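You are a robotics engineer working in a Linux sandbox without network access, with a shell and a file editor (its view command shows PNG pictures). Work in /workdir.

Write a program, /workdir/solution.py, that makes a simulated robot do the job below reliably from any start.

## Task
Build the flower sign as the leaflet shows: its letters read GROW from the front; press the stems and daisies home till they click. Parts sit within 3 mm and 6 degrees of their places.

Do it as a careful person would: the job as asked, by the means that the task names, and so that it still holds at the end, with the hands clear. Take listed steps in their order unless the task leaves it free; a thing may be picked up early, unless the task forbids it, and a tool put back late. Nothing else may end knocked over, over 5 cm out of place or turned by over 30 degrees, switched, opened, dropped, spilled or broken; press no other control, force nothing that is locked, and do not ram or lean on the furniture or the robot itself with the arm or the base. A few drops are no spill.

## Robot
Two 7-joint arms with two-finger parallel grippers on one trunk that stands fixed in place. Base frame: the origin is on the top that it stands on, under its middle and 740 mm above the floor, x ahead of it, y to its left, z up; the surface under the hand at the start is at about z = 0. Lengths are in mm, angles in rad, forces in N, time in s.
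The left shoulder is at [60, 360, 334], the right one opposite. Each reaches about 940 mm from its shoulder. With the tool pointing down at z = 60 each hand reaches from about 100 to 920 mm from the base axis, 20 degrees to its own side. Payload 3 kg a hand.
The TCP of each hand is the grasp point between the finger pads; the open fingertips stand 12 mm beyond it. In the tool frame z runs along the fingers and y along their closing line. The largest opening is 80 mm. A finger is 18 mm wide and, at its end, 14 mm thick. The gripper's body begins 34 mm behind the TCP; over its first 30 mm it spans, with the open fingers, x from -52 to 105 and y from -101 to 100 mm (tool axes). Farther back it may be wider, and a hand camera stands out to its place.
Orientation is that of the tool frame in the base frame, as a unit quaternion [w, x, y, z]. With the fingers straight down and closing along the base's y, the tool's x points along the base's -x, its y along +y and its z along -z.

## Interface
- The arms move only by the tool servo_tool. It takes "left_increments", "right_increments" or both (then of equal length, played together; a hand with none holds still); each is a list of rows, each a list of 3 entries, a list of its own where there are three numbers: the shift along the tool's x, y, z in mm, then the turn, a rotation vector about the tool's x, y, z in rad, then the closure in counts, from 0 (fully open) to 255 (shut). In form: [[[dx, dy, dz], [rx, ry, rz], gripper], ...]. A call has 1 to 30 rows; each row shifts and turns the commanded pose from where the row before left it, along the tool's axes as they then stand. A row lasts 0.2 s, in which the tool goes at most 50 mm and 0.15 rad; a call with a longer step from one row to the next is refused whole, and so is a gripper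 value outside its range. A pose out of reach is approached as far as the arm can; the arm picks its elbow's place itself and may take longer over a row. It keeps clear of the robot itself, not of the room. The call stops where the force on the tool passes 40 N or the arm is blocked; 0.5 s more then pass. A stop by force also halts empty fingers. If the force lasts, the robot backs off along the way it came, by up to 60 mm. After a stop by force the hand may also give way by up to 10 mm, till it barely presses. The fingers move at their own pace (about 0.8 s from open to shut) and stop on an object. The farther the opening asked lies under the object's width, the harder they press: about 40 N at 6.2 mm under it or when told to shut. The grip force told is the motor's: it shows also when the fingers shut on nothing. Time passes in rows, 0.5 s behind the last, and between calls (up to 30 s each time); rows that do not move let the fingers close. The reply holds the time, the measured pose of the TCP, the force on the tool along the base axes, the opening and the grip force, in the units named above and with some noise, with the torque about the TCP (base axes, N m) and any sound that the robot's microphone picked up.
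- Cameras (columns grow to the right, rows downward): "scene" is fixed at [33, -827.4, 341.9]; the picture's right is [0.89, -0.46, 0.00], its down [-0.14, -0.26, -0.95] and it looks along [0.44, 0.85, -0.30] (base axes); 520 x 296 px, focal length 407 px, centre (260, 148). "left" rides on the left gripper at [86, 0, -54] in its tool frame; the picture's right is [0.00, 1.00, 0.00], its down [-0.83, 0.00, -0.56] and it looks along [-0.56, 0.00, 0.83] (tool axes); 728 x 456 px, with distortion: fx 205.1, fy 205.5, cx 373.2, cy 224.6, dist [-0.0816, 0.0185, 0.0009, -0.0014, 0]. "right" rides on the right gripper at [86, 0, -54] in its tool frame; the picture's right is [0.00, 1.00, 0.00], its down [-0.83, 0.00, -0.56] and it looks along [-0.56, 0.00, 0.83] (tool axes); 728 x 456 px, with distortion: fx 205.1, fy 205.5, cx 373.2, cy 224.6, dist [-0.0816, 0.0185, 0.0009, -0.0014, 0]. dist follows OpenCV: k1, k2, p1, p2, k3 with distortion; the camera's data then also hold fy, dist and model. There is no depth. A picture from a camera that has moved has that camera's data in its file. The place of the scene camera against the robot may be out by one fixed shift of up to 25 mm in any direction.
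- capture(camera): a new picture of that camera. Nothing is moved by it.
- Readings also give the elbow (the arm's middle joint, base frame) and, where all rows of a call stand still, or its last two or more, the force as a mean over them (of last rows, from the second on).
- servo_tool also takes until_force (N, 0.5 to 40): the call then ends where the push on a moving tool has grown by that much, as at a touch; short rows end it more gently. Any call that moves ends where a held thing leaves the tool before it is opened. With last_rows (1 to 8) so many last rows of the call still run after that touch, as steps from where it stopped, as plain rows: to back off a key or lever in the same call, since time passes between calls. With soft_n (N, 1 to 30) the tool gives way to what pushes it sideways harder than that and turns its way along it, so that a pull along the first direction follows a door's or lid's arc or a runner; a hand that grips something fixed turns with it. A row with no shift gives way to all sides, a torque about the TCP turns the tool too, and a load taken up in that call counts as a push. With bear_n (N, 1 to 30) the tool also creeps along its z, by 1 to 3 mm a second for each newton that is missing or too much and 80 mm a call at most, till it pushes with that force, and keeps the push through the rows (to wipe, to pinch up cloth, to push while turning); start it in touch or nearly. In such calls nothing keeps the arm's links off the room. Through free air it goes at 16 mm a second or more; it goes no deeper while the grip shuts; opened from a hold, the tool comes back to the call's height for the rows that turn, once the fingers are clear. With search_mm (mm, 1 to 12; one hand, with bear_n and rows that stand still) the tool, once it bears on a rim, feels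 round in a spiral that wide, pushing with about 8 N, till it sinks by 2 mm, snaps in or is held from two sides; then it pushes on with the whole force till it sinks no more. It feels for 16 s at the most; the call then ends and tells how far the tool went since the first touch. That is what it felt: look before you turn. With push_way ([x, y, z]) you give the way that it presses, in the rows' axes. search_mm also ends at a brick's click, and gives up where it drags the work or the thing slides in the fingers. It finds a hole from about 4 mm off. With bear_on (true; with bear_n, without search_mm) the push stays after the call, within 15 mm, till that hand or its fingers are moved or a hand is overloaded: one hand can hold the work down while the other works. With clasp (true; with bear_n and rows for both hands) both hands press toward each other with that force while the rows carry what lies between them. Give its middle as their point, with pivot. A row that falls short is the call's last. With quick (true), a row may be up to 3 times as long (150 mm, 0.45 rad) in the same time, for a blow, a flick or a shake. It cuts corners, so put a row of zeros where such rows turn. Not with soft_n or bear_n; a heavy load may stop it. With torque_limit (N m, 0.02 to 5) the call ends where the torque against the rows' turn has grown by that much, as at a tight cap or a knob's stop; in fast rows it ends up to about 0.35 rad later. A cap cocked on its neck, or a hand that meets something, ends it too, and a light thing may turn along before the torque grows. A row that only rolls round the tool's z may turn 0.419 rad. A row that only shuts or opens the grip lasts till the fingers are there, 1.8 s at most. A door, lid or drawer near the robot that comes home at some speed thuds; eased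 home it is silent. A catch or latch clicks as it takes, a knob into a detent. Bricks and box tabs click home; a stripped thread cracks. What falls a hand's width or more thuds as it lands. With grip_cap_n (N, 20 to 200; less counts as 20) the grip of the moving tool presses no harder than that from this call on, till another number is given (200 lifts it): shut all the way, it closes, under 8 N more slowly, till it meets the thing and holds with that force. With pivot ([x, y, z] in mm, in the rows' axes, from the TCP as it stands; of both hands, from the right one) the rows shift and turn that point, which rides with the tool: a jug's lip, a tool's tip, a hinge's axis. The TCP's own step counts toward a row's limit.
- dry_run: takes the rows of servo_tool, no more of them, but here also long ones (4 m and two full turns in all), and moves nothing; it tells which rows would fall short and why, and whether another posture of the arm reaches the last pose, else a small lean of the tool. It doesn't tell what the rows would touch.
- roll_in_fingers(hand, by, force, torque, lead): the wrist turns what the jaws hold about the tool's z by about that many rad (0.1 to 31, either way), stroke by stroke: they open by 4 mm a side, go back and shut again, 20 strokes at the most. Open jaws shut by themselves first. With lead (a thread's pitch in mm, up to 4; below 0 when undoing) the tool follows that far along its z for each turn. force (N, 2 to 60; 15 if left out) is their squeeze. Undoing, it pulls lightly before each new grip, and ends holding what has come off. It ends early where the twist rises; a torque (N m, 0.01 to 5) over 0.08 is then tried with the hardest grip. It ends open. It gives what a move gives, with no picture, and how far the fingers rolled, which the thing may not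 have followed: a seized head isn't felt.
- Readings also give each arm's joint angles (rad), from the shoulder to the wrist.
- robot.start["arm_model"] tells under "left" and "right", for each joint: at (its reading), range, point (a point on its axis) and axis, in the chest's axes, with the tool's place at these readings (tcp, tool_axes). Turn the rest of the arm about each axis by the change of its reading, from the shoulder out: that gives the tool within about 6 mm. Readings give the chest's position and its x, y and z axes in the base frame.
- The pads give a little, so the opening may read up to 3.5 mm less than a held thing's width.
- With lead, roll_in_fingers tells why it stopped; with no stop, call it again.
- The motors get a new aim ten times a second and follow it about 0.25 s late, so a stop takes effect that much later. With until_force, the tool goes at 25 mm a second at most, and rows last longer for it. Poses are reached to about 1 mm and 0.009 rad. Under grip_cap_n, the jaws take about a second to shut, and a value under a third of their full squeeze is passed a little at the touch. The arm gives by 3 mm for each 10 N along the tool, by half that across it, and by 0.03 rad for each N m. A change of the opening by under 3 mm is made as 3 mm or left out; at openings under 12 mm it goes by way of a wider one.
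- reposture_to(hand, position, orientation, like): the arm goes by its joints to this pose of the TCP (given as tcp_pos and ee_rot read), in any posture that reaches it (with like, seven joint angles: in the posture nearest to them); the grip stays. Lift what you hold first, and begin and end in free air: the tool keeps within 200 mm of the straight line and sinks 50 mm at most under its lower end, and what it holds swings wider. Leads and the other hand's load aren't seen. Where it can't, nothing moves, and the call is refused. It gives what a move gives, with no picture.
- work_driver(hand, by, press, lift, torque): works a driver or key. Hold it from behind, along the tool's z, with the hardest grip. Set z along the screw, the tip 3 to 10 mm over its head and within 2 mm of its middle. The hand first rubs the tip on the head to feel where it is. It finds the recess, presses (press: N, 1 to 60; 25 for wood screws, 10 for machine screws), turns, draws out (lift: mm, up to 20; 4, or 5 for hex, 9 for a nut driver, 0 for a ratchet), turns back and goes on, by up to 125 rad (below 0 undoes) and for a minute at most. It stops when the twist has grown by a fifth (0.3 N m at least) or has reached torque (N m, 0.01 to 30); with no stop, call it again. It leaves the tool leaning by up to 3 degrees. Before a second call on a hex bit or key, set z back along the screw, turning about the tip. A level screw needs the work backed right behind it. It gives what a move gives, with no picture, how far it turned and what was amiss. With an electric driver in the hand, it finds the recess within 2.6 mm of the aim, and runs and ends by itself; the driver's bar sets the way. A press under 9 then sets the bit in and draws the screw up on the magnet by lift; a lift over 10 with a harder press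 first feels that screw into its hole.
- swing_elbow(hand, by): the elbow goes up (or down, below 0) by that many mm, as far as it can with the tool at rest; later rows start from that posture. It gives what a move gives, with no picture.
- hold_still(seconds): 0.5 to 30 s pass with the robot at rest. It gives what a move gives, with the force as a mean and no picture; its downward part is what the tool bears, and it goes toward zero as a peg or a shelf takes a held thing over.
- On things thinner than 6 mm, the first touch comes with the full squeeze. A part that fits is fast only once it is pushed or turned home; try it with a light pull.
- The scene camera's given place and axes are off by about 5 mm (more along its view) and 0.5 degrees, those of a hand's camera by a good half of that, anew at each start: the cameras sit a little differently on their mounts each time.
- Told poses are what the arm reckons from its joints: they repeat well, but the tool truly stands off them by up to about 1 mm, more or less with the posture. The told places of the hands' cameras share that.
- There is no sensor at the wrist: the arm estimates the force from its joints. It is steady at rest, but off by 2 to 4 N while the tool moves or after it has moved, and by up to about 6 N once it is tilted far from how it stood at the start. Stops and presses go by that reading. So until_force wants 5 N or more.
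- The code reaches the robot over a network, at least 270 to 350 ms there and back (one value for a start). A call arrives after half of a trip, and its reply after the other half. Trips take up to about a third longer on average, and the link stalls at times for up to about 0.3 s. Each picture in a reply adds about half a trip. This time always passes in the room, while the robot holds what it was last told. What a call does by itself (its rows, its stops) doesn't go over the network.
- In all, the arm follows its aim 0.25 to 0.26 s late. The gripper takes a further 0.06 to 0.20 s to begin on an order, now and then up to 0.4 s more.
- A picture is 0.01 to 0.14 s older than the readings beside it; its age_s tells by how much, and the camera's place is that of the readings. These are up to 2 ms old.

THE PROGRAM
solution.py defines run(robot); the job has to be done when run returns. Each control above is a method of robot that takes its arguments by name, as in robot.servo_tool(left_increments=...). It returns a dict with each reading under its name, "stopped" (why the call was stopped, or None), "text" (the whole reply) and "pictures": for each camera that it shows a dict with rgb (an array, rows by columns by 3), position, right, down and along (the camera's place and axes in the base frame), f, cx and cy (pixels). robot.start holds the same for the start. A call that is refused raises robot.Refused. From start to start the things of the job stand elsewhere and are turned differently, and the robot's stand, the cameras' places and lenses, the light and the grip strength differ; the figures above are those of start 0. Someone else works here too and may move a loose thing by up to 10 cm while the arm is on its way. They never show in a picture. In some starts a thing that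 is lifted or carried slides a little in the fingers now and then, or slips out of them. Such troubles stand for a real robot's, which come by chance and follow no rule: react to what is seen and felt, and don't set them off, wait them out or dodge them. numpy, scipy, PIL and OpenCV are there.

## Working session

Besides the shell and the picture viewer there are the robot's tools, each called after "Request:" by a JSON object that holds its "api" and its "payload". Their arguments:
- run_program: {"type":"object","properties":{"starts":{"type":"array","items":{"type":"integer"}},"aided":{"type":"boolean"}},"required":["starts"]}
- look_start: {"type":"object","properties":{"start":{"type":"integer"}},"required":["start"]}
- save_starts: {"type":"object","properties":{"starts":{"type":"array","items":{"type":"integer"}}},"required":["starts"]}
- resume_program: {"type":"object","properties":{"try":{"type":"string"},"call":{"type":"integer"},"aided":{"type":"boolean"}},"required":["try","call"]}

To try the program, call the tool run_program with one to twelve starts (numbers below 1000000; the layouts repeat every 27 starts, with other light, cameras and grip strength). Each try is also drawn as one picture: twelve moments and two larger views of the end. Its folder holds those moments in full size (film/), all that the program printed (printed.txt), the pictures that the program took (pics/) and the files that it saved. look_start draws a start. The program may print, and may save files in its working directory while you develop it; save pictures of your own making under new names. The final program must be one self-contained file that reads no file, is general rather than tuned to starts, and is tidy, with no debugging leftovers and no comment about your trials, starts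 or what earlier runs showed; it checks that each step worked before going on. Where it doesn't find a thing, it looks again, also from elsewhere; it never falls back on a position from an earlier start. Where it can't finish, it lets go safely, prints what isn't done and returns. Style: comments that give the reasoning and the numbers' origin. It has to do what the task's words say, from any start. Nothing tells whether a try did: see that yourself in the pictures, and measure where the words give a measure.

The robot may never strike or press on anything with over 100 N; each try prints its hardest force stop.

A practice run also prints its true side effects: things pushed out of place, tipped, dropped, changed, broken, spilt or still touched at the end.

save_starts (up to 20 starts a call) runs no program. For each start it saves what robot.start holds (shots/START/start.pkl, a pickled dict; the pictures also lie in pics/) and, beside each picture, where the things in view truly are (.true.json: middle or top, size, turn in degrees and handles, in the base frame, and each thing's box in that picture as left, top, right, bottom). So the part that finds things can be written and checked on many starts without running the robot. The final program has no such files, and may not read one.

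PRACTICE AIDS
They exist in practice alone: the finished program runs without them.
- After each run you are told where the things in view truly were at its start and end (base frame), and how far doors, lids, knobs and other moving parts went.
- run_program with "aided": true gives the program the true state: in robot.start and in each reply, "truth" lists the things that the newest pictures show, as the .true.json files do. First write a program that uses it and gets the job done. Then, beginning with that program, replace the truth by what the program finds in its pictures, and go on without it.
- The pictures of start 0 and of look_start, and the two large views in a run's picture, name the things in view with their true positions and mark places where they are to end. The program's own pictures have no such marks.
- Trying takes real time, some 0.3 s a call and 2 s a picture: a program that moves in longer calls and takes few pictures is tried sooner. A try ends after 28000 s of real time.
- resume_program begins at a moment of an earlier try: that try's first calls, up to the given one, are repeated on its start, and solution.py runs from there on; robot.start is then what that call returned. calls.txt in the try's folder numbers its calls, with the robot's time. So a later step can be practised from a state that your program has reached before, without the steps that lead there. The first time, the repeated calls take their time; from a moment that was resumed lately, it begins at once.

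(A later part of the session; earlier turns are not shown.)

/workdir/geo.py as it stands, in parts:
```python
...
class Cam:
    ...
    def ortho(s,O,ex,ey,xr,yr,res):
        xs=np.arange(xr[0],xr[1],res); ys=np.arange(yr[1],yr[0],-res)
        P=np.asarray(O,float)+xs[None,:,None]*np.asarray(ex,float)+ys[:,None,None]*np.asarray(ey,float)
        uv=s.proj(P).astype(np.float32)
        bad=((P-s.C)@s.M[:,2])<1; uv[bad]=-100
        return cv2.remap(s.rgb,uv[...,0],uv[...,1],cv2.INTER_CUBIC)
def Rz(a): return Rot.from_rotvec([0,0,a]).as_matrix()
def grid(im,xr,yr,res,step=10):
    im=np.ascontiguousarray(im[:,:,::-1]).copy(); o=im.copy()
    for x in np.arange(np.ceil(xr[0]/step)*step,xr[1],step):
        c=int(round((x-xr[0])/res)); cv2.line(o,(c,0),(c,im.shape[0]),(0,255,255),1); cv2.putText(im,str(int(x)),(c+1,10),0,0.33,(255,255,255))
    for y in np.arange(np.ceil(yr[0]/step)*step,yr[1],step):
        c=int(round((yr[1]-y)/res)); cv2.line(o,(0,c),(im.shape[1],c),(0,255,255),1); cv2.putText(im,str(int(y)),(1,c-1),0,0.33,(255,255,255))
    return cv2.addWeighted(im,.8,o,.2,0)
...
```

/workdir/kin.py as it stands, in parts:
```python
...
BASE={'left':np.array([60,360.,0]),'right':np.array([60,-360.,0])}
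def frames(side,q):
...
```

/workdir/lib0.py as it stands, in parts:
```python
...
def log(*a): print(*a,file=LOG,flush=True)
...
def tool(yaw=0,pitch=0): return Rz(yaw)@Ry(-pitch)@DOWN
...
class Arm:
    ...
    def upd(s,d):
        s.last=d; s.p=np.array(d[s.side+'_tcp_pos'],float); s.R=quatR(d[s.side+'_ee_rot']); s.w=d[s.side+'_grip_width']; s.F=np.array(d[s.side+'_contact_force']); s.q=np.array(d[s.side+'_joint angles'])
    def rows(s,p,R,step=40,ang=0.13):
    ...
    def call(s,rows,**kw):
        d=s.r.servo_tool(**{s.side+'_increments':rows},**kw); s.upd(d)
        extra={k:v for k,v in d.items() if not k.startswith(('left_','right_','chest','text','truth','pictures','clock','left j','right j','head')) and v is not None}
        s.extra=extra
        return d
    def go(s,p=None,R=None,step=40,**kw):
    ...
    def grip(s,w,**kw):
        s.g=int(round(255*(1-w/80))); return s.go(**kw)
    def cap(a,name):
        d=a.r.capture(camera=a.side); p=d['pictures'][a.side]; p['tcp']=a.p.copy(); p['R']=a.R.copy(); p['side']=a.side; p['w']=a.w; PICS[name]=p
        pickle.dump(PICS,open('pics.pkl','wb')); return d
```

```bash
cd /workdir; cat > bd.py <<'E'
import pickle,re,sys
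from kin import *
np.set_printoptions(precision=2,suppress=True,linewidth=200)
S={0:[(0,0,60,75),(-60,0,60,70)],
1:[(0,-80,0,55),(0,-30,0,60),(0,0,-60,57),(0,0,-120,57),(0,0,-170,57)],
2:[(0,0,30,60),(0,0,80,55),(0,-60,20,57),(0,-120,0,57),(0,-170,0,57)],
3:[(0,0,-60,50),(0,0,-100,57),(82,60,0,52),(82,20,0,55)],
4:[(0,0,20,55),(0,0,60,52),(-82,95,0,57),(-82,60,0,55)],
5:[(0,55,0,55),(0,75,0,50),(0,0,-220,57),(0,50,-180,50),(0,80,-140,30),(0,88,-95,30),(0,95,-50,30)],
6:[(0,0,10,48),(88,30,0,48),(88,-10,0,48)],
7:[(0,0,70,44),(0,-40,70,25),(0,-70,70,22)],
8:[(0,y,z,r) for y in(-78,-40,0,40,78) for z,r in((-57,24),(-90,26))]+[(93,0,-65,20),(-40,0,-64,22),(0,52,0,12),(0,-52,0,12)]}
def sph(side,q):
    F=frames(side,q)[0]; out=[]
    for l,ss in S.items():
        for i,s in enumerate(ss): out.append((l,i,F[l][:3,:3]@np.array(s[:3],float)+F[l][:3,3],s[3]))
    return out
if __name__=='__main__':
  for tag,side,ql,qr,p,R,msg in pickle.load(open(sys.argv[1],'rb')):
    q=qr if side=='right' else ql
    A=sph(side,q); best=[]
    for a in A:
        for b in A:
            if (a[0]<=2 and b[0]>=5) : best.append((np.linalg.norm(a[2]-b[2])-a[3]-b[3],a[:2],b[:2]))
    best.sort(); m=re.search(r'row \d+: ([^;]*)',msg)
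    if m and 'body' in m.group(1) or best[0][0]<25: print(q,'r%.0f z%.0f'%(np.hypot(*(p-BASE[side])[:2]),p[2]),'%.0f'%best[0][0],best[0][1:],m.group(1)[-16:] if m else '-')
E
python3 bd.py runs/009_start18/bd.pkl
```

```text
[-1.88 -1.23  0.99  3.03  0.73  1.71 -1.55] r155 z203 7 ((2, 1), (8, 9)) -
[-2.33 -1.55  1.24  3.03  1.01  1.93  0.63] r166 z182 2 ((2, 1), (8, 1)) -
[-2.17 -0.3   0.41  3.03 -1.63  0.39 -0.41] r300 z128 12 ((2, 0), (5, 6)) -
[ 0.88 -1.34 -0.95  3.03 -0.95  1.79  1.52] r193 z213 22 ((1, 0), (8, 1)) -
[ 0.73 -1.19 -1.3   3.03 -0.92  1.67 -2.23] r148 z152 9 ((1, 0), (5, 0)) -
[ 0.45 -0.46 -0.89  3.03 -1.11  0.74 -2.65] r269 z123 22 ((1, 1), (5, 6)) -
[ 0.53 -0.96 -0.81  3.03 -1.24  1.14  0.3 ] r299 z218 14 ((1, 1), (5, 6)) -
[ 1.04  0.56 -1.46  2.97  2.25  0.07  1.35] r282 z125 12 ((1, 0), (6, 1)) -
[-0.33 -0.52 -0.9   3.03 -1.11  0.76 -2.72] r275 z133 23 ((1, 1), (5, 6)) -
[ 1.85  0.5  -2.85  3.04  2.83  0.1  -3.43] r277 z168 23 ((1, 1), (6, 1)) at the shoulder)
[-0.25 -0.73 -0.73  3.03 -1.27  1.28 -0.12] r281 z193 15 ((1, 1), (5, 6)) -
[-2.71 -1.72  1.11  3.03  1.3   1.96 -2.68] r241 z215 25 ((2, 1), (8, 9)) at the shoulder)
[ 0.32 -0.44 -0.85  3.03 -1.13  1.03 -0.13] r240 z123 22 ((1, 1), (5, 6)) -
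[-1.02 -0.62 -0.54  3.03 -1.44  0.72 -2.1 ] r330 z202 11 ((1, 1), (5, 6)) -
[ 0.3  -0.99 -0.98  3.04 -0.88  1.7  -1.66] r165 z181 23 ((1, 0), (8, 9)) -
[-0.41 -1.17 -1.25  3.03 -0.96  1.54 -2.47] r181 z154 9 ((1, 0), (5, 6)) -
[-2.2  -0.13  0.72  2.94 -1.18  0.72 -3.6 ] r292 z108 9 ((2, 1), (5, 6)) -
[-2.24 -1.72  1.41  3.03  1.39  2.33  0.89] r192 z156 16 ((2, 1), (8, 1)) at the shoulder)
[-2.65 -1.72  1.25  3.03  1.24  2.15 -2.7 ] r196 z181 11 ((2, 1), (8, 9)) at the shoulder)
[-1.38 -1.19  1.15  3.03  0.38  1.53  0.04] r150 z218 0 ((2, 1), (8, 10)) -
[-0.92 -0.56 -0.42  3.04  2.42 -0.11 -2.04] r255 z165 5 ((1, 0), (6, 1)) -
[-0.73 -0.91 -1.24  3.03 -0.93  0.9  -3.11] r264 z152 12 ((1, 0), (5, 0)) -
[-1.1  -0.44 -0.81  3.03 -1.16  0.19 -2.32] r336 z173 21 ((1, 1), (5, 6)) -
[-1.95 -0.88  0.88  3.03  0.41  1.65 -2.25] r107 z198 5 ((1, 3), (8, 12)) -
[-1.05 -0.88 -0.85  3.03 -1.2   1.09 -1.49] r290 z196 16 ((1, 1), (5, 6)) -
[ 0.54 -0.23 -0.62  3.03 -1.25  0.84 -0.21] r251 z103 19 ((1, 1), (5, 6)) -
```

```bash
cd /workdir; python3 -c "
from geo import *
def sc(s): return Cam(pickle.load(open(f'shots/{s}/start.pkl','rb'))['pictures']['scene'])
a=grid(sc(9).ortho([0,0,0],[0,-1,0],[1,0,0],(-480,480),(-150,200),0.9),(-480,480),(-150,200),0.9,50)
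b=grid(sc(19).ortho([0,0,0],[1,0,0],[0,0,1],(-200,200),(-20,480),0.9),(-200,200),(-20,480),0.9,50)
c=grid(sc(3).ortho([60,360,0],[1,0,0],[0,0,1],(-200,200),(-20,480),0.9),(-200,200),(-20,480),0.9,50)
P=pickle.load(open('runs/008_start0/pics.pkl','rb'))
d=grid(sc(18).ortho([0,0,0],[1,0,0],[0,0,1],(-300,200),(-20,980),1.8),(-300,200),(-20,980),1.8,100)
r=np.hstack([b,c,d]); a=np.pad(a,((0,0),(0,r.shape[1]-a.shape[1]),(0,0)))
cv2.imwrite('v/a.png',np.vstack([a,r]))
"
```

```text
(no output)
```

View /workdir/v/a.png

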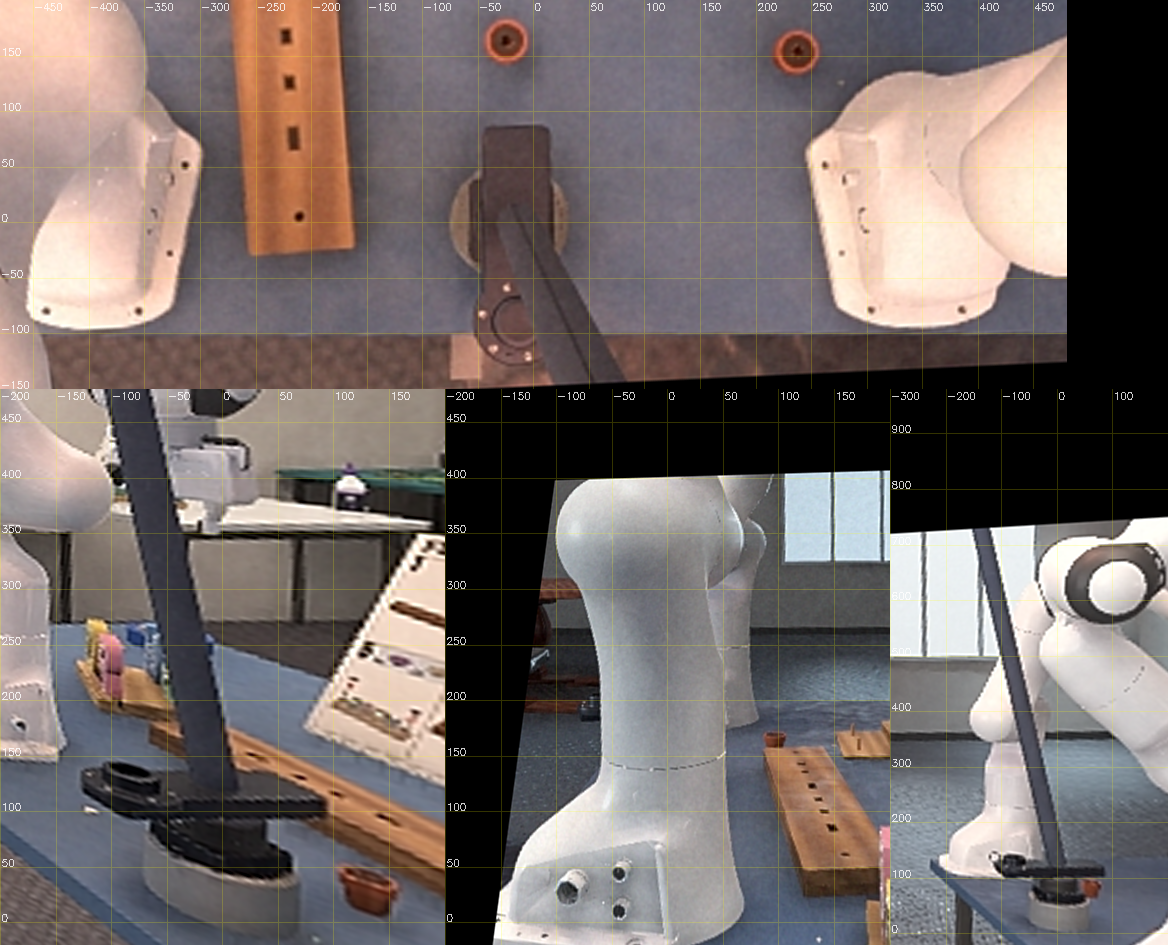

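```bash
cd /workdir; sed -i "s/'head'))/'head','stopped in','stops so'))/" lib0.py; cat > solution.py <<'E'
exec(open('/workdir/lib0.py').read())
PY=np.radians(-94.13); PU=np.array([np.cos(PY),np.sin(PY),0]); PV=np.array([-PU[1],PU[0],0]); PC=np.array([200,52.1,0])
def P(x,z,y=0): return PC+PU*x+PV*y+[0,0,z]
def run(robot):
    t0=time.time()
    L=Arm(robot,'left'); R=Arm(robot,'right')
    L.go([634,151,380]); L.go([400,300,300]); R.go([473,-210,380]); R.go([400,-300,300])
    L.g=128; x,y,z=383,225,84
    L.go([x,y,150],tool(-np.pi/2+0.035,0)); L.go([x,y,z]); L.grip(0); L.go([x,y,z+120])
    Rm=tool(PY+np.pi)
    L.go(P(-108,200)+[100,-30,0],tool(0)); L.go(P(-108,130),Rm); L.cap('Gover')
    for dx,dy in[(0,0),(1,0),(-1,0),(2,0),(-2,0),(0,1),(0,-1),(0,2),(0,-2)]:
        log('--- G off',dx,dy)
        L.go(P(-108+dx,108,dy),Rm); L.go(P(-108+dx,86,dy),Rm,step=3,until_force=8); log('z',L.p[2]); L.go(P(-108+dx,108,dy),Rm)
    log('search')
    L.go(P(-108+2.5,104,2),Rm)
    d=L.call([[[0,0,0],[0,0,0],255]]*5,bear_n=10,search_mm=5); log(L.p-P(-108,0),L.F,L.extra,d['clock']); L.cp=L.p.copy(); L.cR=L.R.copy()
    L.cap('Gin'); L.grip(40); L.go(L.p+[0,0,60]); L.go([350,200,250],tool(0)); L.go([400,400,300])
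    log('time',time.time()-t0)
    # stem
    R.g=128; R.go([360,-225,200],tool(0)); R.go([360,-225,80]); R.cap('Spre'); R.grip(0); R.go([360,-225,130]); R.go([360,-150,160]); R.cap('Sheld')
    Rm=tool(np.pi/2); R.go(P(175,160),Rm); R.go(P(175,110),Rm); R.cap('Sover')
    for dx,dy in[(1,0),(-1,0),(2,0),(-2,0),(0,1),(0,-1),(0,2),(0,-2),(0,0)]:
        log('--- S off',dx,dy)
        R.go(P(175+dx,106,dy),Rm); R.go(P(175+dx,76,dy),Rm,step=3,until_force=6); log('z',R.p[2]); R.go(P(175+dx,106,dy),Rm)
    R.go(P(175+1.5,103,1.5),Rm)
    d=R.call([[[0,0,0],[0,0,0],255]]*5,bear_n=25,search_mm=5); log(R.p-P(175,0),R.F,R.extra,d['clock']); R.cp=R.p.copy(); R.cR=R.R.copy()
    R.cap('Sin'); R.grip(40); R.go(R.p+[0,0,70]); R.cap('Sdone')
    log('time',time.time()-t0)
E
```

```text
(no output)
```

Request:
{"api": "run_program", "payload": {"starts": [0], "aided": true}}

```text
start 0: the program ran to its end; ended at 146 s after 88 calls; force stops 1, the hardest at 40 N; side effects: none; picture: runs/010_start0/film.png
truly, at the start (base frame, mm): sign plinth middle [200.0, 52.0, 14.0], turned -94.0 degrees; gee letter middle [383.0, 225.0, 53.0], turned 92.0 degrees; ar letter middle [313.0, 224.0, 53.0], turned -88.0 degrees; oh letter middle [310.0, 319.0, 53.0], turned -88.0 degrees; double-u letter middle [380.0, 318.0, 53.0], turned -88.0 degrees; little pot middle [517.0, -256.0, 14.0], turned 56.0 degrees; little pot middle [390.0, -140.0, 14.0], turned -157.0 degrees; long stem middle [360.0, -305.0, 75.0], turned -90.0 degrees; daisy head middle [317.0, -392.0, 9.0], turned 162.0 degrees; short stem middle [360.0, -225.0, 57.0], turned -90.0 degrees; daisy head middle [237.0, -282.0, 9.0], turned -95.0 degrees; leaflet middle [557.0, 9.0, 133.0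], turned -91.0 degrees; flower holder middle [320.0, -265.0, 14.0], turned -90.0 degrees; letter holder middle [347.0, 273.0, 11.0], turned -88.0 degrees; pencil middle [600.0, -500.0, 4.0], turned -50.0 degrees
truly, at the end (base frame, mm): sign plinth middle [201.0, 49.0, 14.0], turned -94.0 degrees; gee letter middle [210.0, 209.0, 57.0], turned -180.0 degrees; ar letter middle [312.0, 225.0, 53.0], turned -89.0 degrees; oh letter middle [310.0, 319.0, 53.0], turned -89.0 degrees; double-u letter middle [380.0, 318.0, 53.0], turned -89.0 degrees; little pot middle [517.0, -256.0, 14.0], turned 56.0 degrees; little pot middle [390.0, -140.0, 14.0], turned -157.0 degrees; long stem middle [360.0, -305.0, 75.0], turned -90.0 degrees; daisy head middle [317.0, -392.0, 9.0], turned 162.0 degrees; short stem middle [189.0, -126.0, 62.0], turned 0.0 degrees; daisy head middle [237.0, -282.0, 9.0], turned -95.0 degrees; flower holder middle [320.0, -265.0, 14.0], turned -90.0 degrees; letter holder middle [346.0, 273.0, 11.0], turned -89.0 degrees; leaflet middle [557.0, 9.0, 133.0], turned -91.0 degrees; masking tape middle [600.0, 640.0, 13.0], turned -90.0 degrees
```

```bash
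cd /workdir; f=$(ls -d runs/*start0 | tail -1); grep -A2 -e "^---" $f/log.txt | grep -v "^--$" | awk 'NR%3!=2' | sed -e 's/ w .*stopped.: / /' | cut -c1-190 | paste - - ; grep -v "^[lrz-] \|^---" $f/log.txt | cut -c1-700; grep -c reach $f/log.txt
```

```text
--- G off 0 0	l [207.78 159.82  86.  ] err [ 8.62 -4.62 32.8 ] [ 0.34  0.31 -5.04] F [-0.7  0.8  2.1] w 17.5 40.2 {'left hand out of reach, approached as far as the arm can': 'row 5 (row 5: joint 4 at its
--- G off 1 0	l [207.71 158.82  86.  ] err [ 4.79 -3.42 16.  ] [ 0.34  0.47 -2.03] F [ 0.4 -0.5  2.3] "stopped in row 6 (left hand): the force on the tool changed by as much as was asked; the commanded po
--- G off -1 0	l [207.85 160.82  86.  ] err [ 4.95 -5.12 16.1 ] [ 0.34  0.31 -1.55] F [ 0.6 -0.5  0.9] "stopped in row 2 (left hand): the force on the tool changed by as much as was asked; the commanded po
--- G off 2 0	l [207.63 157.82  86.  ] err [ 3.97 -2.62 16.2 ] [ 0.26  0.4  -1.06] F [-1.6 -1.3  0.4] "stopped in row 2 (left hand): the force on the tool changed by as much as was asked; the commanded po
--- G off -2 0	l [207.92 161.81  86.  ] err [ 4.18 -6.91 16.1 ] [ 0.34  0.31 -0.49] F [-1.8 -0.6  1. ] "stopped in row 2 (left hand): the force on the tool changed by as much as was asked; the commanded po
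--- G off 0 1	l [208.78 159.75  86.  ] err [ 3.62 -4.95 16.2 ] [ 0.42  0.39 -0.49] F [-1.  -0.7  1.5] "stopped in row 2 (left hand): the force on the tool changed by as much as was asked; the commanded po
--- G off 0 -1	l [206.78 159.89  86.  ] err [ 5.32 -4.89 15.9 ] [ 0.42  0.39 -0.08] F [-1.2 -0.3  2.4] "stopped in row 3 (left hand): the force on the tool changed by as much as was asked; the commanded po
--- G off 0 2	l [209.77 159.68  86.  ] err [ 2.33 -4.98 16.3 ] [ 0.34  0.31 -0.  ] F [-0.9 -2.7  1.7] "stopped in row 3 (left hand): the force on the tool changed by as much as was asked; the commanded po
--- G off 0 -2	l [205.78 159.96  86.  ] err [ 6.32 -4.96 16.1 ] [ 0.42  0.39 -0.08] F [-2.8  0.   1.2] "stopped in row 3 (left hand): the force on the tool changed by as much as was asked; the commanded po
--- S off 1 0	r [ 187.32 -123.44   76.  ] err [ 0.28  0.84 33.4 ] [ 0.08 -0.08 -0.08] F [ 0.8  3.7 -4.1] "stopped in row 2 (right hand): the force on the tool changed by as much as was asked; the commande
--- S off -1 0	r [ 187.47 -121.45   76.  ] err [ 0.13 -0.45 33.5 ] [ 0.08 -0.08 -0.16] F [0.4 0.7 1.9] "stopped in row 2 (right hand): the force on the tool changed by as much as was asked; the commanded p
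--- S off 2 0	r [ 187.25 -124.44   76.  ] err [ 0.35  1.24 33.5 ] [ 0.08 -0.08  0.4 ] F [0.8 1.8 2.1] "stopped in row 2 (right hand): the force on the tool changed by as much as was asked; the commanded p
--- S off -2 0	r [ 187.54 -120.45   76.  ] err [-0.04 -1.05 33.6 ] [-0.32  0.   -0.08] F [1.2 0.2 1.9] "stopped in row 2 (right hand): the force on the tool changed by as much as was asked; the commanded p
--- S off 0 1	r [ 188.39 -122.52   76.  ] err [-0.29  0.92 33.4 ] [ 0.41  0.24 -0.16] F [0.6 0.4 1.7] "stopped in row 2 (right hand): the force on the tool changed by as much as was asked; the commanded p
--- S off 0 -1	r [ 186.4  -122.37   76.  ] err [ 0.4  -0.53 33.4 ] [-0.32  0.   -0.08] F [0.6 2.4 1.4] "stopped in row 2 (right hand): the force on the tool changed by as much as was asked; the commanded p
--- S off 0 2	r [ 189.39 -122.59   76.  ] err [-0.59 -0.01 33.2 ] [0.08 0.08 0.16] F [1.2 1.5 1.8] "stopped in row 2 (right hand): the force on the tool changed by as much as was asked; the commanded pose
--- S off 0 -2	r [ 185.4 -122.3   76. ] err [ 0.1  0.2 33.4] [-0.   -0.16  0.32] F [1.9 1.3 2.3] "stopped in row 2 (right hand): the force on the tool changed by as much as was asked; the commanded pose no
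--- S off 0 0	r [ 187.4  -122.45   76.  ] err [ 0.1  -0.35 33.1 ] [ 0.08 -0.08 -0.16] F [1.3 0.7 2.1] "stopped in row 2 (right hand): the force on the tool changed by as much as was asked; the commanded p
search
[  4.72  -3.92 100.2 ] [-4.1 -2.9  7.7] {'left hand out of reach, approached as far as the arm can': 'row 5 (row 5: joint 4 at its end (1 is at the shoulder); short by 0.0 mm and 0.0 rad)', 'the left tool went since the first touch': [0.8, 1.8, -1.7]} 71.4
time 114.21507573127747
[  0.    -5.55 109.3 ] [ 5.2  2.8 10.5] {'the right tool went since the first touch': [-1.9, -4.6, 0.0]} 141.3
time 216.3620822429657
23
```

```bash
cd /workdir; f=$(ls -d runs/*start0 | tail -1); grep -A13 "^time" $f/log.txt | head -14 | cut -c1-260; python3 -c "
from geo import *
P=pickle.load(open('$f/pics.pkl','rb'))
ims=[P[k]['rgb'][::-1,::-1,::-1][50:,200:530] for k in ['Spre','Sheld','Sover','Sdone']]
cv2.imwrite('v/b.png',np.hstack(ims))
"
```

```text
time 114.21507573127747
r [ 360. -225.  200.] err [-0.2  0.5 -0.2] [-0.11  0.   -0.11] F [ 1.2 -0.3  0. ] w 40.0 0.0 {} 82.4
r [ 360. -225.   80.] err [ 1.1  0.1 26.2] [-0.34  0.34  0.  ] F [ 0.9 -0.3  1.1] w 40.0 0.2 {'stopped': 'stopped in row 3 (right hand): the force on the tool passed its limit at 40 N (the readings are from after the stop); the commanded pose is now the measur
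r [ 361.1 -224.9  106.2] err [ 0.   0.  -0.3] [-0.23 -0.    0.  ] F [ 0.5 -0.3  0.3] w 6.5 39.4 {} 85.9
r [ 360. -225.  130.] err [ 0.1  1.1 -1. ] [0.11 0.   0.11] F [-0.6  0.7 -0.3] w 6.5 40.4 {} 86.9
r [ 360. -150.  160.] err [-0.5  0.4 -0.9] [ 0.11 -0.   -0.  ] F [ 0.1  0.7 -0.8] w 6.5 39.9 {} 88.3
r [ 187.4  -122.45  160.  ] err [ 0.1   0.45 -1.  ] [ 0.08 -0.08 -0.08] F [-1.4  1.3  2.4] w 6.5 39.6 {} 92.2
r [ 187.4  -122.45  110.  ] err [0.2  0.55 0.5 ] [-0.   -0.16 -0.16] F [0.  0.6 3.1] w 6.2 40.5 {'heard': 'snap'} 93.4
--- S off 1 0
r [ 187.32 -123.44  106.  ] err [0.68 1.74 4.4 ] [ 0.08 -0.08 -0.16] F [-0.9  0.2 17.6] w 6.0 39.8 {} 95.0
r [ 187.32 -123.44   76.  ] err [ 0.28  0.84 33.4 ] [ 0.08 -0.08 -0.08] F [ 0.8  3.7 -4.1] w 6.5 39.7 {'stopped': "stopped in row 2 (right hand): the force on the tool changed by as much as was asked; the commanded pose now lies on the row's line, as far along
z 109.4
r [ 187.32 -123.44  106.  ] err [0.28 0.64 3.4 ] [ 0.24 -0.08 -0.08] F [0.2 3.1 6.5] w 6.5 40.2 {} 97.2
--- S off -1 0
```

View /workdir/v/b.png

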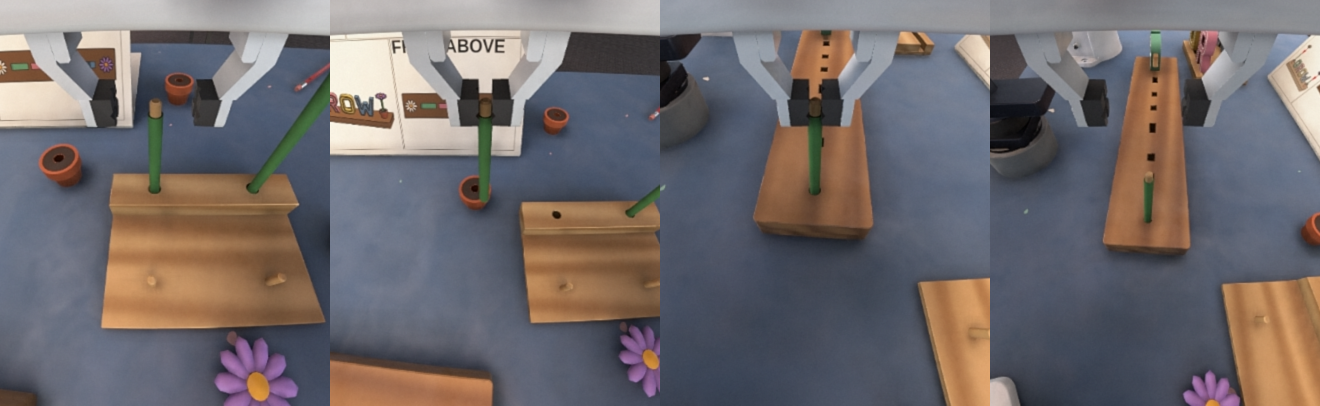

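```bash
cd /workdir; cat > solution.py <<'E'
exec(open('/workdir/lib0.py').read())
def run(robot):
    T=[time.time()]
    def tk(n,d): T.append(time.time()); log('T',n,round(T[-1]-T[-2],2),d.get('clock'),round(T[-1]%10000,1))
    L=Arm(robot,'left'); R=Arm(robot,'right')
    tk('up',L.go(L.p+[0,0,130])); tk('up',R.go(R.p+[0,0,130]))
    tk('go',L.go([400,450,420])); tk('go',R.go([400,-450,420]))
    tk('hold',robot.hold_still(seconds=10))
    tk('cap',L.cap('a')); tk('cap',R.cap('b')); tk('caps',robot.capture(camera='scene'))
    tk('slow',R.go([400,-300,420],step=5))
    q=Rot.from_matrix(tool(1.0)).as_quat()
    d=robot.reposture_to(hand='right',position=[400,-200,400],orientation=[q[3],q[0],q[1],q[2]]); tk('repo',d)
    d=robot.reposture_to(hand='right',position=[400,-200,400],orientation=[q[3],q[0],q[1],q[2]],like=list(np.array(d['right_joint angles'])+[-.5,0,.5,0,0,0,0])); tk('repo like',d); log(d['right_joint angles'])
    R.upd(d); R.cp=R.p; R.cR=R.R
    tk('dry',robot.dry_run(right_increments=R.rows([300,-100,100],tool(0),step=1000,ang=3)))
    tk('dry',robot.dry_run(right_increments=R.rows([150,-300,100],tool(0),step=1000,ang=3)))
E
```

```text
(no output)
```

Request:
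{"api": "run_program", "payload": {"starts": [2,5,10], "aided": true}}

```text
start 2: the program ran to its end; ended at 32 s after 13 calls; force stops 0; side effects: none; picture: runs/011_start2/film.png
truly, at the start (base frame, mm): sign plinth middle [240.0, 70.0, 14.0], turned -90.0 degrees; gee letter middle [458.0, 365.0, 53.0], turned 96.0 degrees; ar letter middle [388.0, 359.0, 53.0], turned -84.0 degrees; oh letter middle [379.0, 454.0, 53.0], turned -84.0 degrees; double-u letter middle [449.0, 457.0, 53.0], turned -84.0 degrees; little pot middle [104.0, 54.0, 14.0], turned 137.0 degrees; little pot middle [343.0, -437.0, 14.0], turned 107.0 degrees; long stem middle [382.0, -282.0, 75.0], turned -80.0 degrees; daisy head middle [349.0, -101.0, 9.0], turned 116.0 degrees; short stem middle [368.0, -204.0, 57.0], turned -80.0 degrees; daisy head middle [154.0, -123.0, 9.0], turned 13.0 degrees; leaflet middle [548.0, 60.0, 133.0], turned -81.0 degrees; letter holder middle [418.0, 410.0, 11.0], turned -84.0 degrees; pencil middle [600.0, -500.0, 4.0], turned -50.0 degrees; flower holder middle [336.0, -250.0, 14.0], turned -80.0 degrees
truly, at the end (base frame, mm): sign plinth middle [240.0, 70.0, 14.0], turned -90.0 degrees; gee letter middle [458.0, 365.0, 53.0], turned 96.0 degrees; ar letter middle [388.0, 359.0, 53.0], turned -84.0 degrees; oh letter middle [379.0, 454.0, 53.0], turned -84.0 degrees; double-u letter middle [449.0, 457.0, 53.0], turned -84.0 degrees; little pot middle [104.0, 54.0, 14.0], turned 137.0 degrees; little pot middle [343.0, -437.0, 14.0], turned 107.0 degrees; long stem middle [382.0, -282.0, 75.0], turned -80.0 degrees; daisy head middle [349.0, -101.0, 9.0], turned 116.0 degrees; short stem middle [368.0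, -204.0, 57.0], turned -80.0 degrees; daisy head middle [154.0, -123.0, 9.0], turned 13.0 degrees; flower holder middle [336.0, -250.0, 14.0], turned -80.0 degrees; letter holder middle [418.0, 410.0, 11.0], turned -84.0 degrees; leaflet middle [548.0, 60.0, 133.0], turned -81.0 degrees

start 5: the program ran to its end; ended at 31 s after 13 calls; force stops 0; side effects: none; picture: runs/011_start5/film.png
truly, at the start (base frame, mm): sign plinth middle [240.0, -30.0, 14.0], turned -90.0 degrees; gee letter middle [325.0, 269.0, 53.0], turned 61.0 degrees; ar letter middle [265.0, 305.0, 53.0], turned -119.0 degrees; oh letter middle [312.0, 387.0, 53.0], turned -119.0 degrees; double-u letter middle [371.0, 350.0, 53.0], turned -119.0 degrees; little pot middle [215.0, -376.0, 14.0], turned 133.0 degrees; little pot middle [342.0, -256.0, 14.0], turned 16.0 degrees; long stem middle [368.0, -442.0, 75.0], turned -89.0 degrees; daisy head middle [157.0, -233.0, 9.0], turned -173.0 degrees; short stem middle [367.0, -362.0, 57.0], turned -89.0 degrees; daisy head middle [341.0, -83.0, 9.0], turned 35.0 degrees; leaflet middle [548.0, -158.0, 133.0], turned -94.0 degrees; letter holder middle [319.0, 329.0, 11.0], turned -119.0 degrees; masking tape middle [600.0, 540.0, 13.0], turned -90.0 degrees; flower holder middle [327.0, -402.0, 14.0], turned -89.0 degrees
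truly, at the end (base frame, mm): sign plinth middle [240.0, -30.0, 14.0], turned -90.0 degrees; gee letter middle [325.0, 269.0, 53.0], turned 61.0 degrees; ar letter middle [265.0, 305.0, 53.0], turned -119.0 degrees; oh letter middle [312.0, 387.0, 53.0], turned -119.0 degrees; double-u letter middle [371.0, 350.0, 53.0], turned -119.0 degrees; little pot middle [215.0, -376.0, 14.0], turned 133.0 degrees; little pot middle [342.0, -256.0, 14.0], turned 16.0 degrees; long stem middle [368.0, -442.0, 75.0], turned -89.0 degrees; daisy head middle [157.0, -233.0, 9.0], turned -173.0 degrees; short stem middle [367.0, -362.0, 57.0], turned -89.0 degrees; daisy head middle [341.0, -83.0, 9.0], turned 35.0 degrees; leaflet middle [548.0, -158.0, 133.0], turned -94.0 degrees; letter holder middle [319.0, 329.0, 11.0], turned -119.0 degrees; flower holder middle [327.0, -402.0, 14.0], turned -89.0 degrees

start 10: the program ran to its end; ended at 33 s after 13 calls; force stops 0; side effects: none; picture: runs/011_start10/film.png
truly, at the start (base frame, mm): sign plinth middle [208.0, 68.0, 14.0], turned -96.0 degrees; gee letter middle [449.0, 365.0, 53.0], turned 96.0 degrees; ar letter middle [380.0, 359.0, 53.0], turned -84.0 degrees; oh letter middle [370.0, 453.0, 53.0], turned -84.0 degrees; double-u letter middle [440.0, 457.0, 53.0], turned -84.0 degrees; little pot middle [323.0, -35.0, 14.0], turned 74.0 degrees; little pot middle [165.0, -261.0, 14.0], turned 88.0 degrees; long stem middle [372.0, -335.0, 75.0], turned -87.0 degrees; daisy head middle [321.0, -142.0, 9.0], turned 0.0 degrees; short stem middle [367.0, -255.0, 57.0], turned -87.0 degrees; daisy head middle [248.0, -237.0, 9.0], turned -20.0 degrees; leaflet middle [512.0, 16.0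, 133.0], turned -95.0 degrees; letter holder middle [410.0, 410.0, 11.0], turned -84.0 degrees; flower holder middle [329.0, -297.0, 14.0], turned -87.0 degrees; masking tape middle [600.0, 640.0, 13.0], turned -90.0 degrees; pencil middle [600.0, -500.0, 4.0], turned -50.0 degrees
truly, at the end (base frame, mm): sign plinth middle [208.0, 68.0, 14.0], turned -96.0 degrees; gee letter middle [449.0, 365.0, 53.0], turned 96.0 degrees; ar letter middle [380.0, 359.0, 53.0], turned -84.0 degrees; oh letter middle [370.0, 453.0, 53.0], turned -84.0 degrees; double-u letter middle [440.0, 457.0, 53.0], turned -84.0 degrees; little pot middle [323.0, -35.0, 14.0], turned 74.0 degrees; little pot middle [165.0, -261.0, 14.0], turned 88.0 degrees; long stem middle [372.0, -335.0, 75.0], turned -87.0 degrees; daisy head middle [321.0, -142.0, 9.0], turned 0.0 degrees; short stem middle [367.0, -255.0, 57.0], turned -87.0 degrees; daisy head middle [248.0, -237.0, 9.0], turned -20.0 degrees; leaflet middle [512.0, 16.0, 133.0], turned -95.0 degrees; flower holder middle [329.0, -297.0, 14.0], turned -87.0 degrees; letter holder middle [410.0, 410.0, 11.0], turned -84.0 degrees
```

```bash
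cd /workdir; for f in $(ls -d runs/* | tail -3); do grep "^T\|^\[" $f/log.txt | tr '\n' ';'; echo; done
```

```text
T up 1.54 1.5 822.1;T up 1.49 3.1 823.6;T go 2.31 5.7 825.9;T go 3.57 8.9 829.5;T hold 7.92 19.7 837.4;T cap 3.13 None 840.5;T cap 2.36 None 842.9;T caps 1.64 None 844.5;T slow 6.63 28.7 851.2;T repo 2.54 30.7 853.7;T repo like 1.85 32.4 855.6;[0.257, -0.585, 0.15, 2.452, 0.089, 1.269, -0.642];T dry 0.4 None 856.0;T dry 0.82 None 856.8;
T up 1.35 1.5 820.4;T up 1.37 3.1 821.7;T go 1.7 5.0 823.4;T go 4.01 8.6 827.4;T hold 7.66 19.4 835.1;T cap 3.41 None 838.5;T cap 2.36 None 840.9;T caps 1.62 None 842.5;T slow 7.23 28.2 849.7;T repo 2.73 30.1 852.5;T repo like 1.6 31.8 854.1;[0.264, -0.585, 0.147, 2.454, 0.082, 1.267, -0.639];T dry 0.36 None 854.4;T dry 0.71 None 855.1;
T up 1.49 1.5 821.0;T up 1.32 3.1 822.3;T go 1.75 5.2 824.1;T go 2.96 7.6 827.0;T hold 7.4 18.4 834.4;T cap 3.11 None 837.5;T cap 2.28 None 839.8;T caps 1.23 None 841.0;T slow 6.47 26.6 847.5;T repo 2.62 28.6 850.1;T repo like 1.69 30.3 851.8;[0.126, -0.599, 0.26, 2.449, 0.154, 1.279, -0.705];T dry 0.42 None 852.3;T dry 0.76 None 853.0;
```

```bash
cd /workdir; python3 -c "
from geo import *
cal=pickle.load(open('cal0.pkl','rb'))
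P4=pickle.load(open('runs/004_start0/pics.pkl','rb')); P8=pickle.load(open('runs/008_start0/pics.pkl','rb')); P5=pickle.load(open('runs/005_start0/pics.pkl','rb'))
R=Rz(np.radians(-88)); u,v=R[:,0],R[:,1]
def L(p):
    c=Cam(p,cal['left']); c.C=c.C+cal['x'][34:37]; return c
ims=[]
for c,o in [(L(P8['lf3']),[380,318,21]),(Cam(P5['R2'],cal['right']),[310,319,21]),(L(P5['L0']),[310,319,21])]:
    ims.append(grid(c.ortho(np.array(o)-9*v,u,[0,0,1],(-45,45),(-10,85),0.18),(-45,45),(-10,85),0.18))
a=np.hstack(ims)
c=Cam(P4['leaf3'],cal['right']); c2=Cam(P8['p0'],cal['right']); c3=Cam(P4['flowers'],cal['right'])
ims=[grid(c2.ortho([390,-140,28],[0,-1,0],[1,0,0],(-25,25),(-35,25),0.14),(-25,25),(-35,25),0.14,5),
grid(c3.ortho([237,-282,11],[0,-1,0],[1,0,0],(-30,30),(-30,30),0.14),(-30,30),(-30,30),0.14,5)]
im=P4['leaf3']['rgb'][::-1,::-1,::-1]; cv2.imwrite('v/c.png',im)
b=np.hstack(ims+[cv2.resize(im[120:250,200:420],(1500-sum(i.shape[1] for i in ims),ims[0].shape[0]),interpolation=cv2.INTER_CUBIC)])
cv2.imwrite('v/a.png',np.vstack([a,b]))
"
```

```text
(no output)
```

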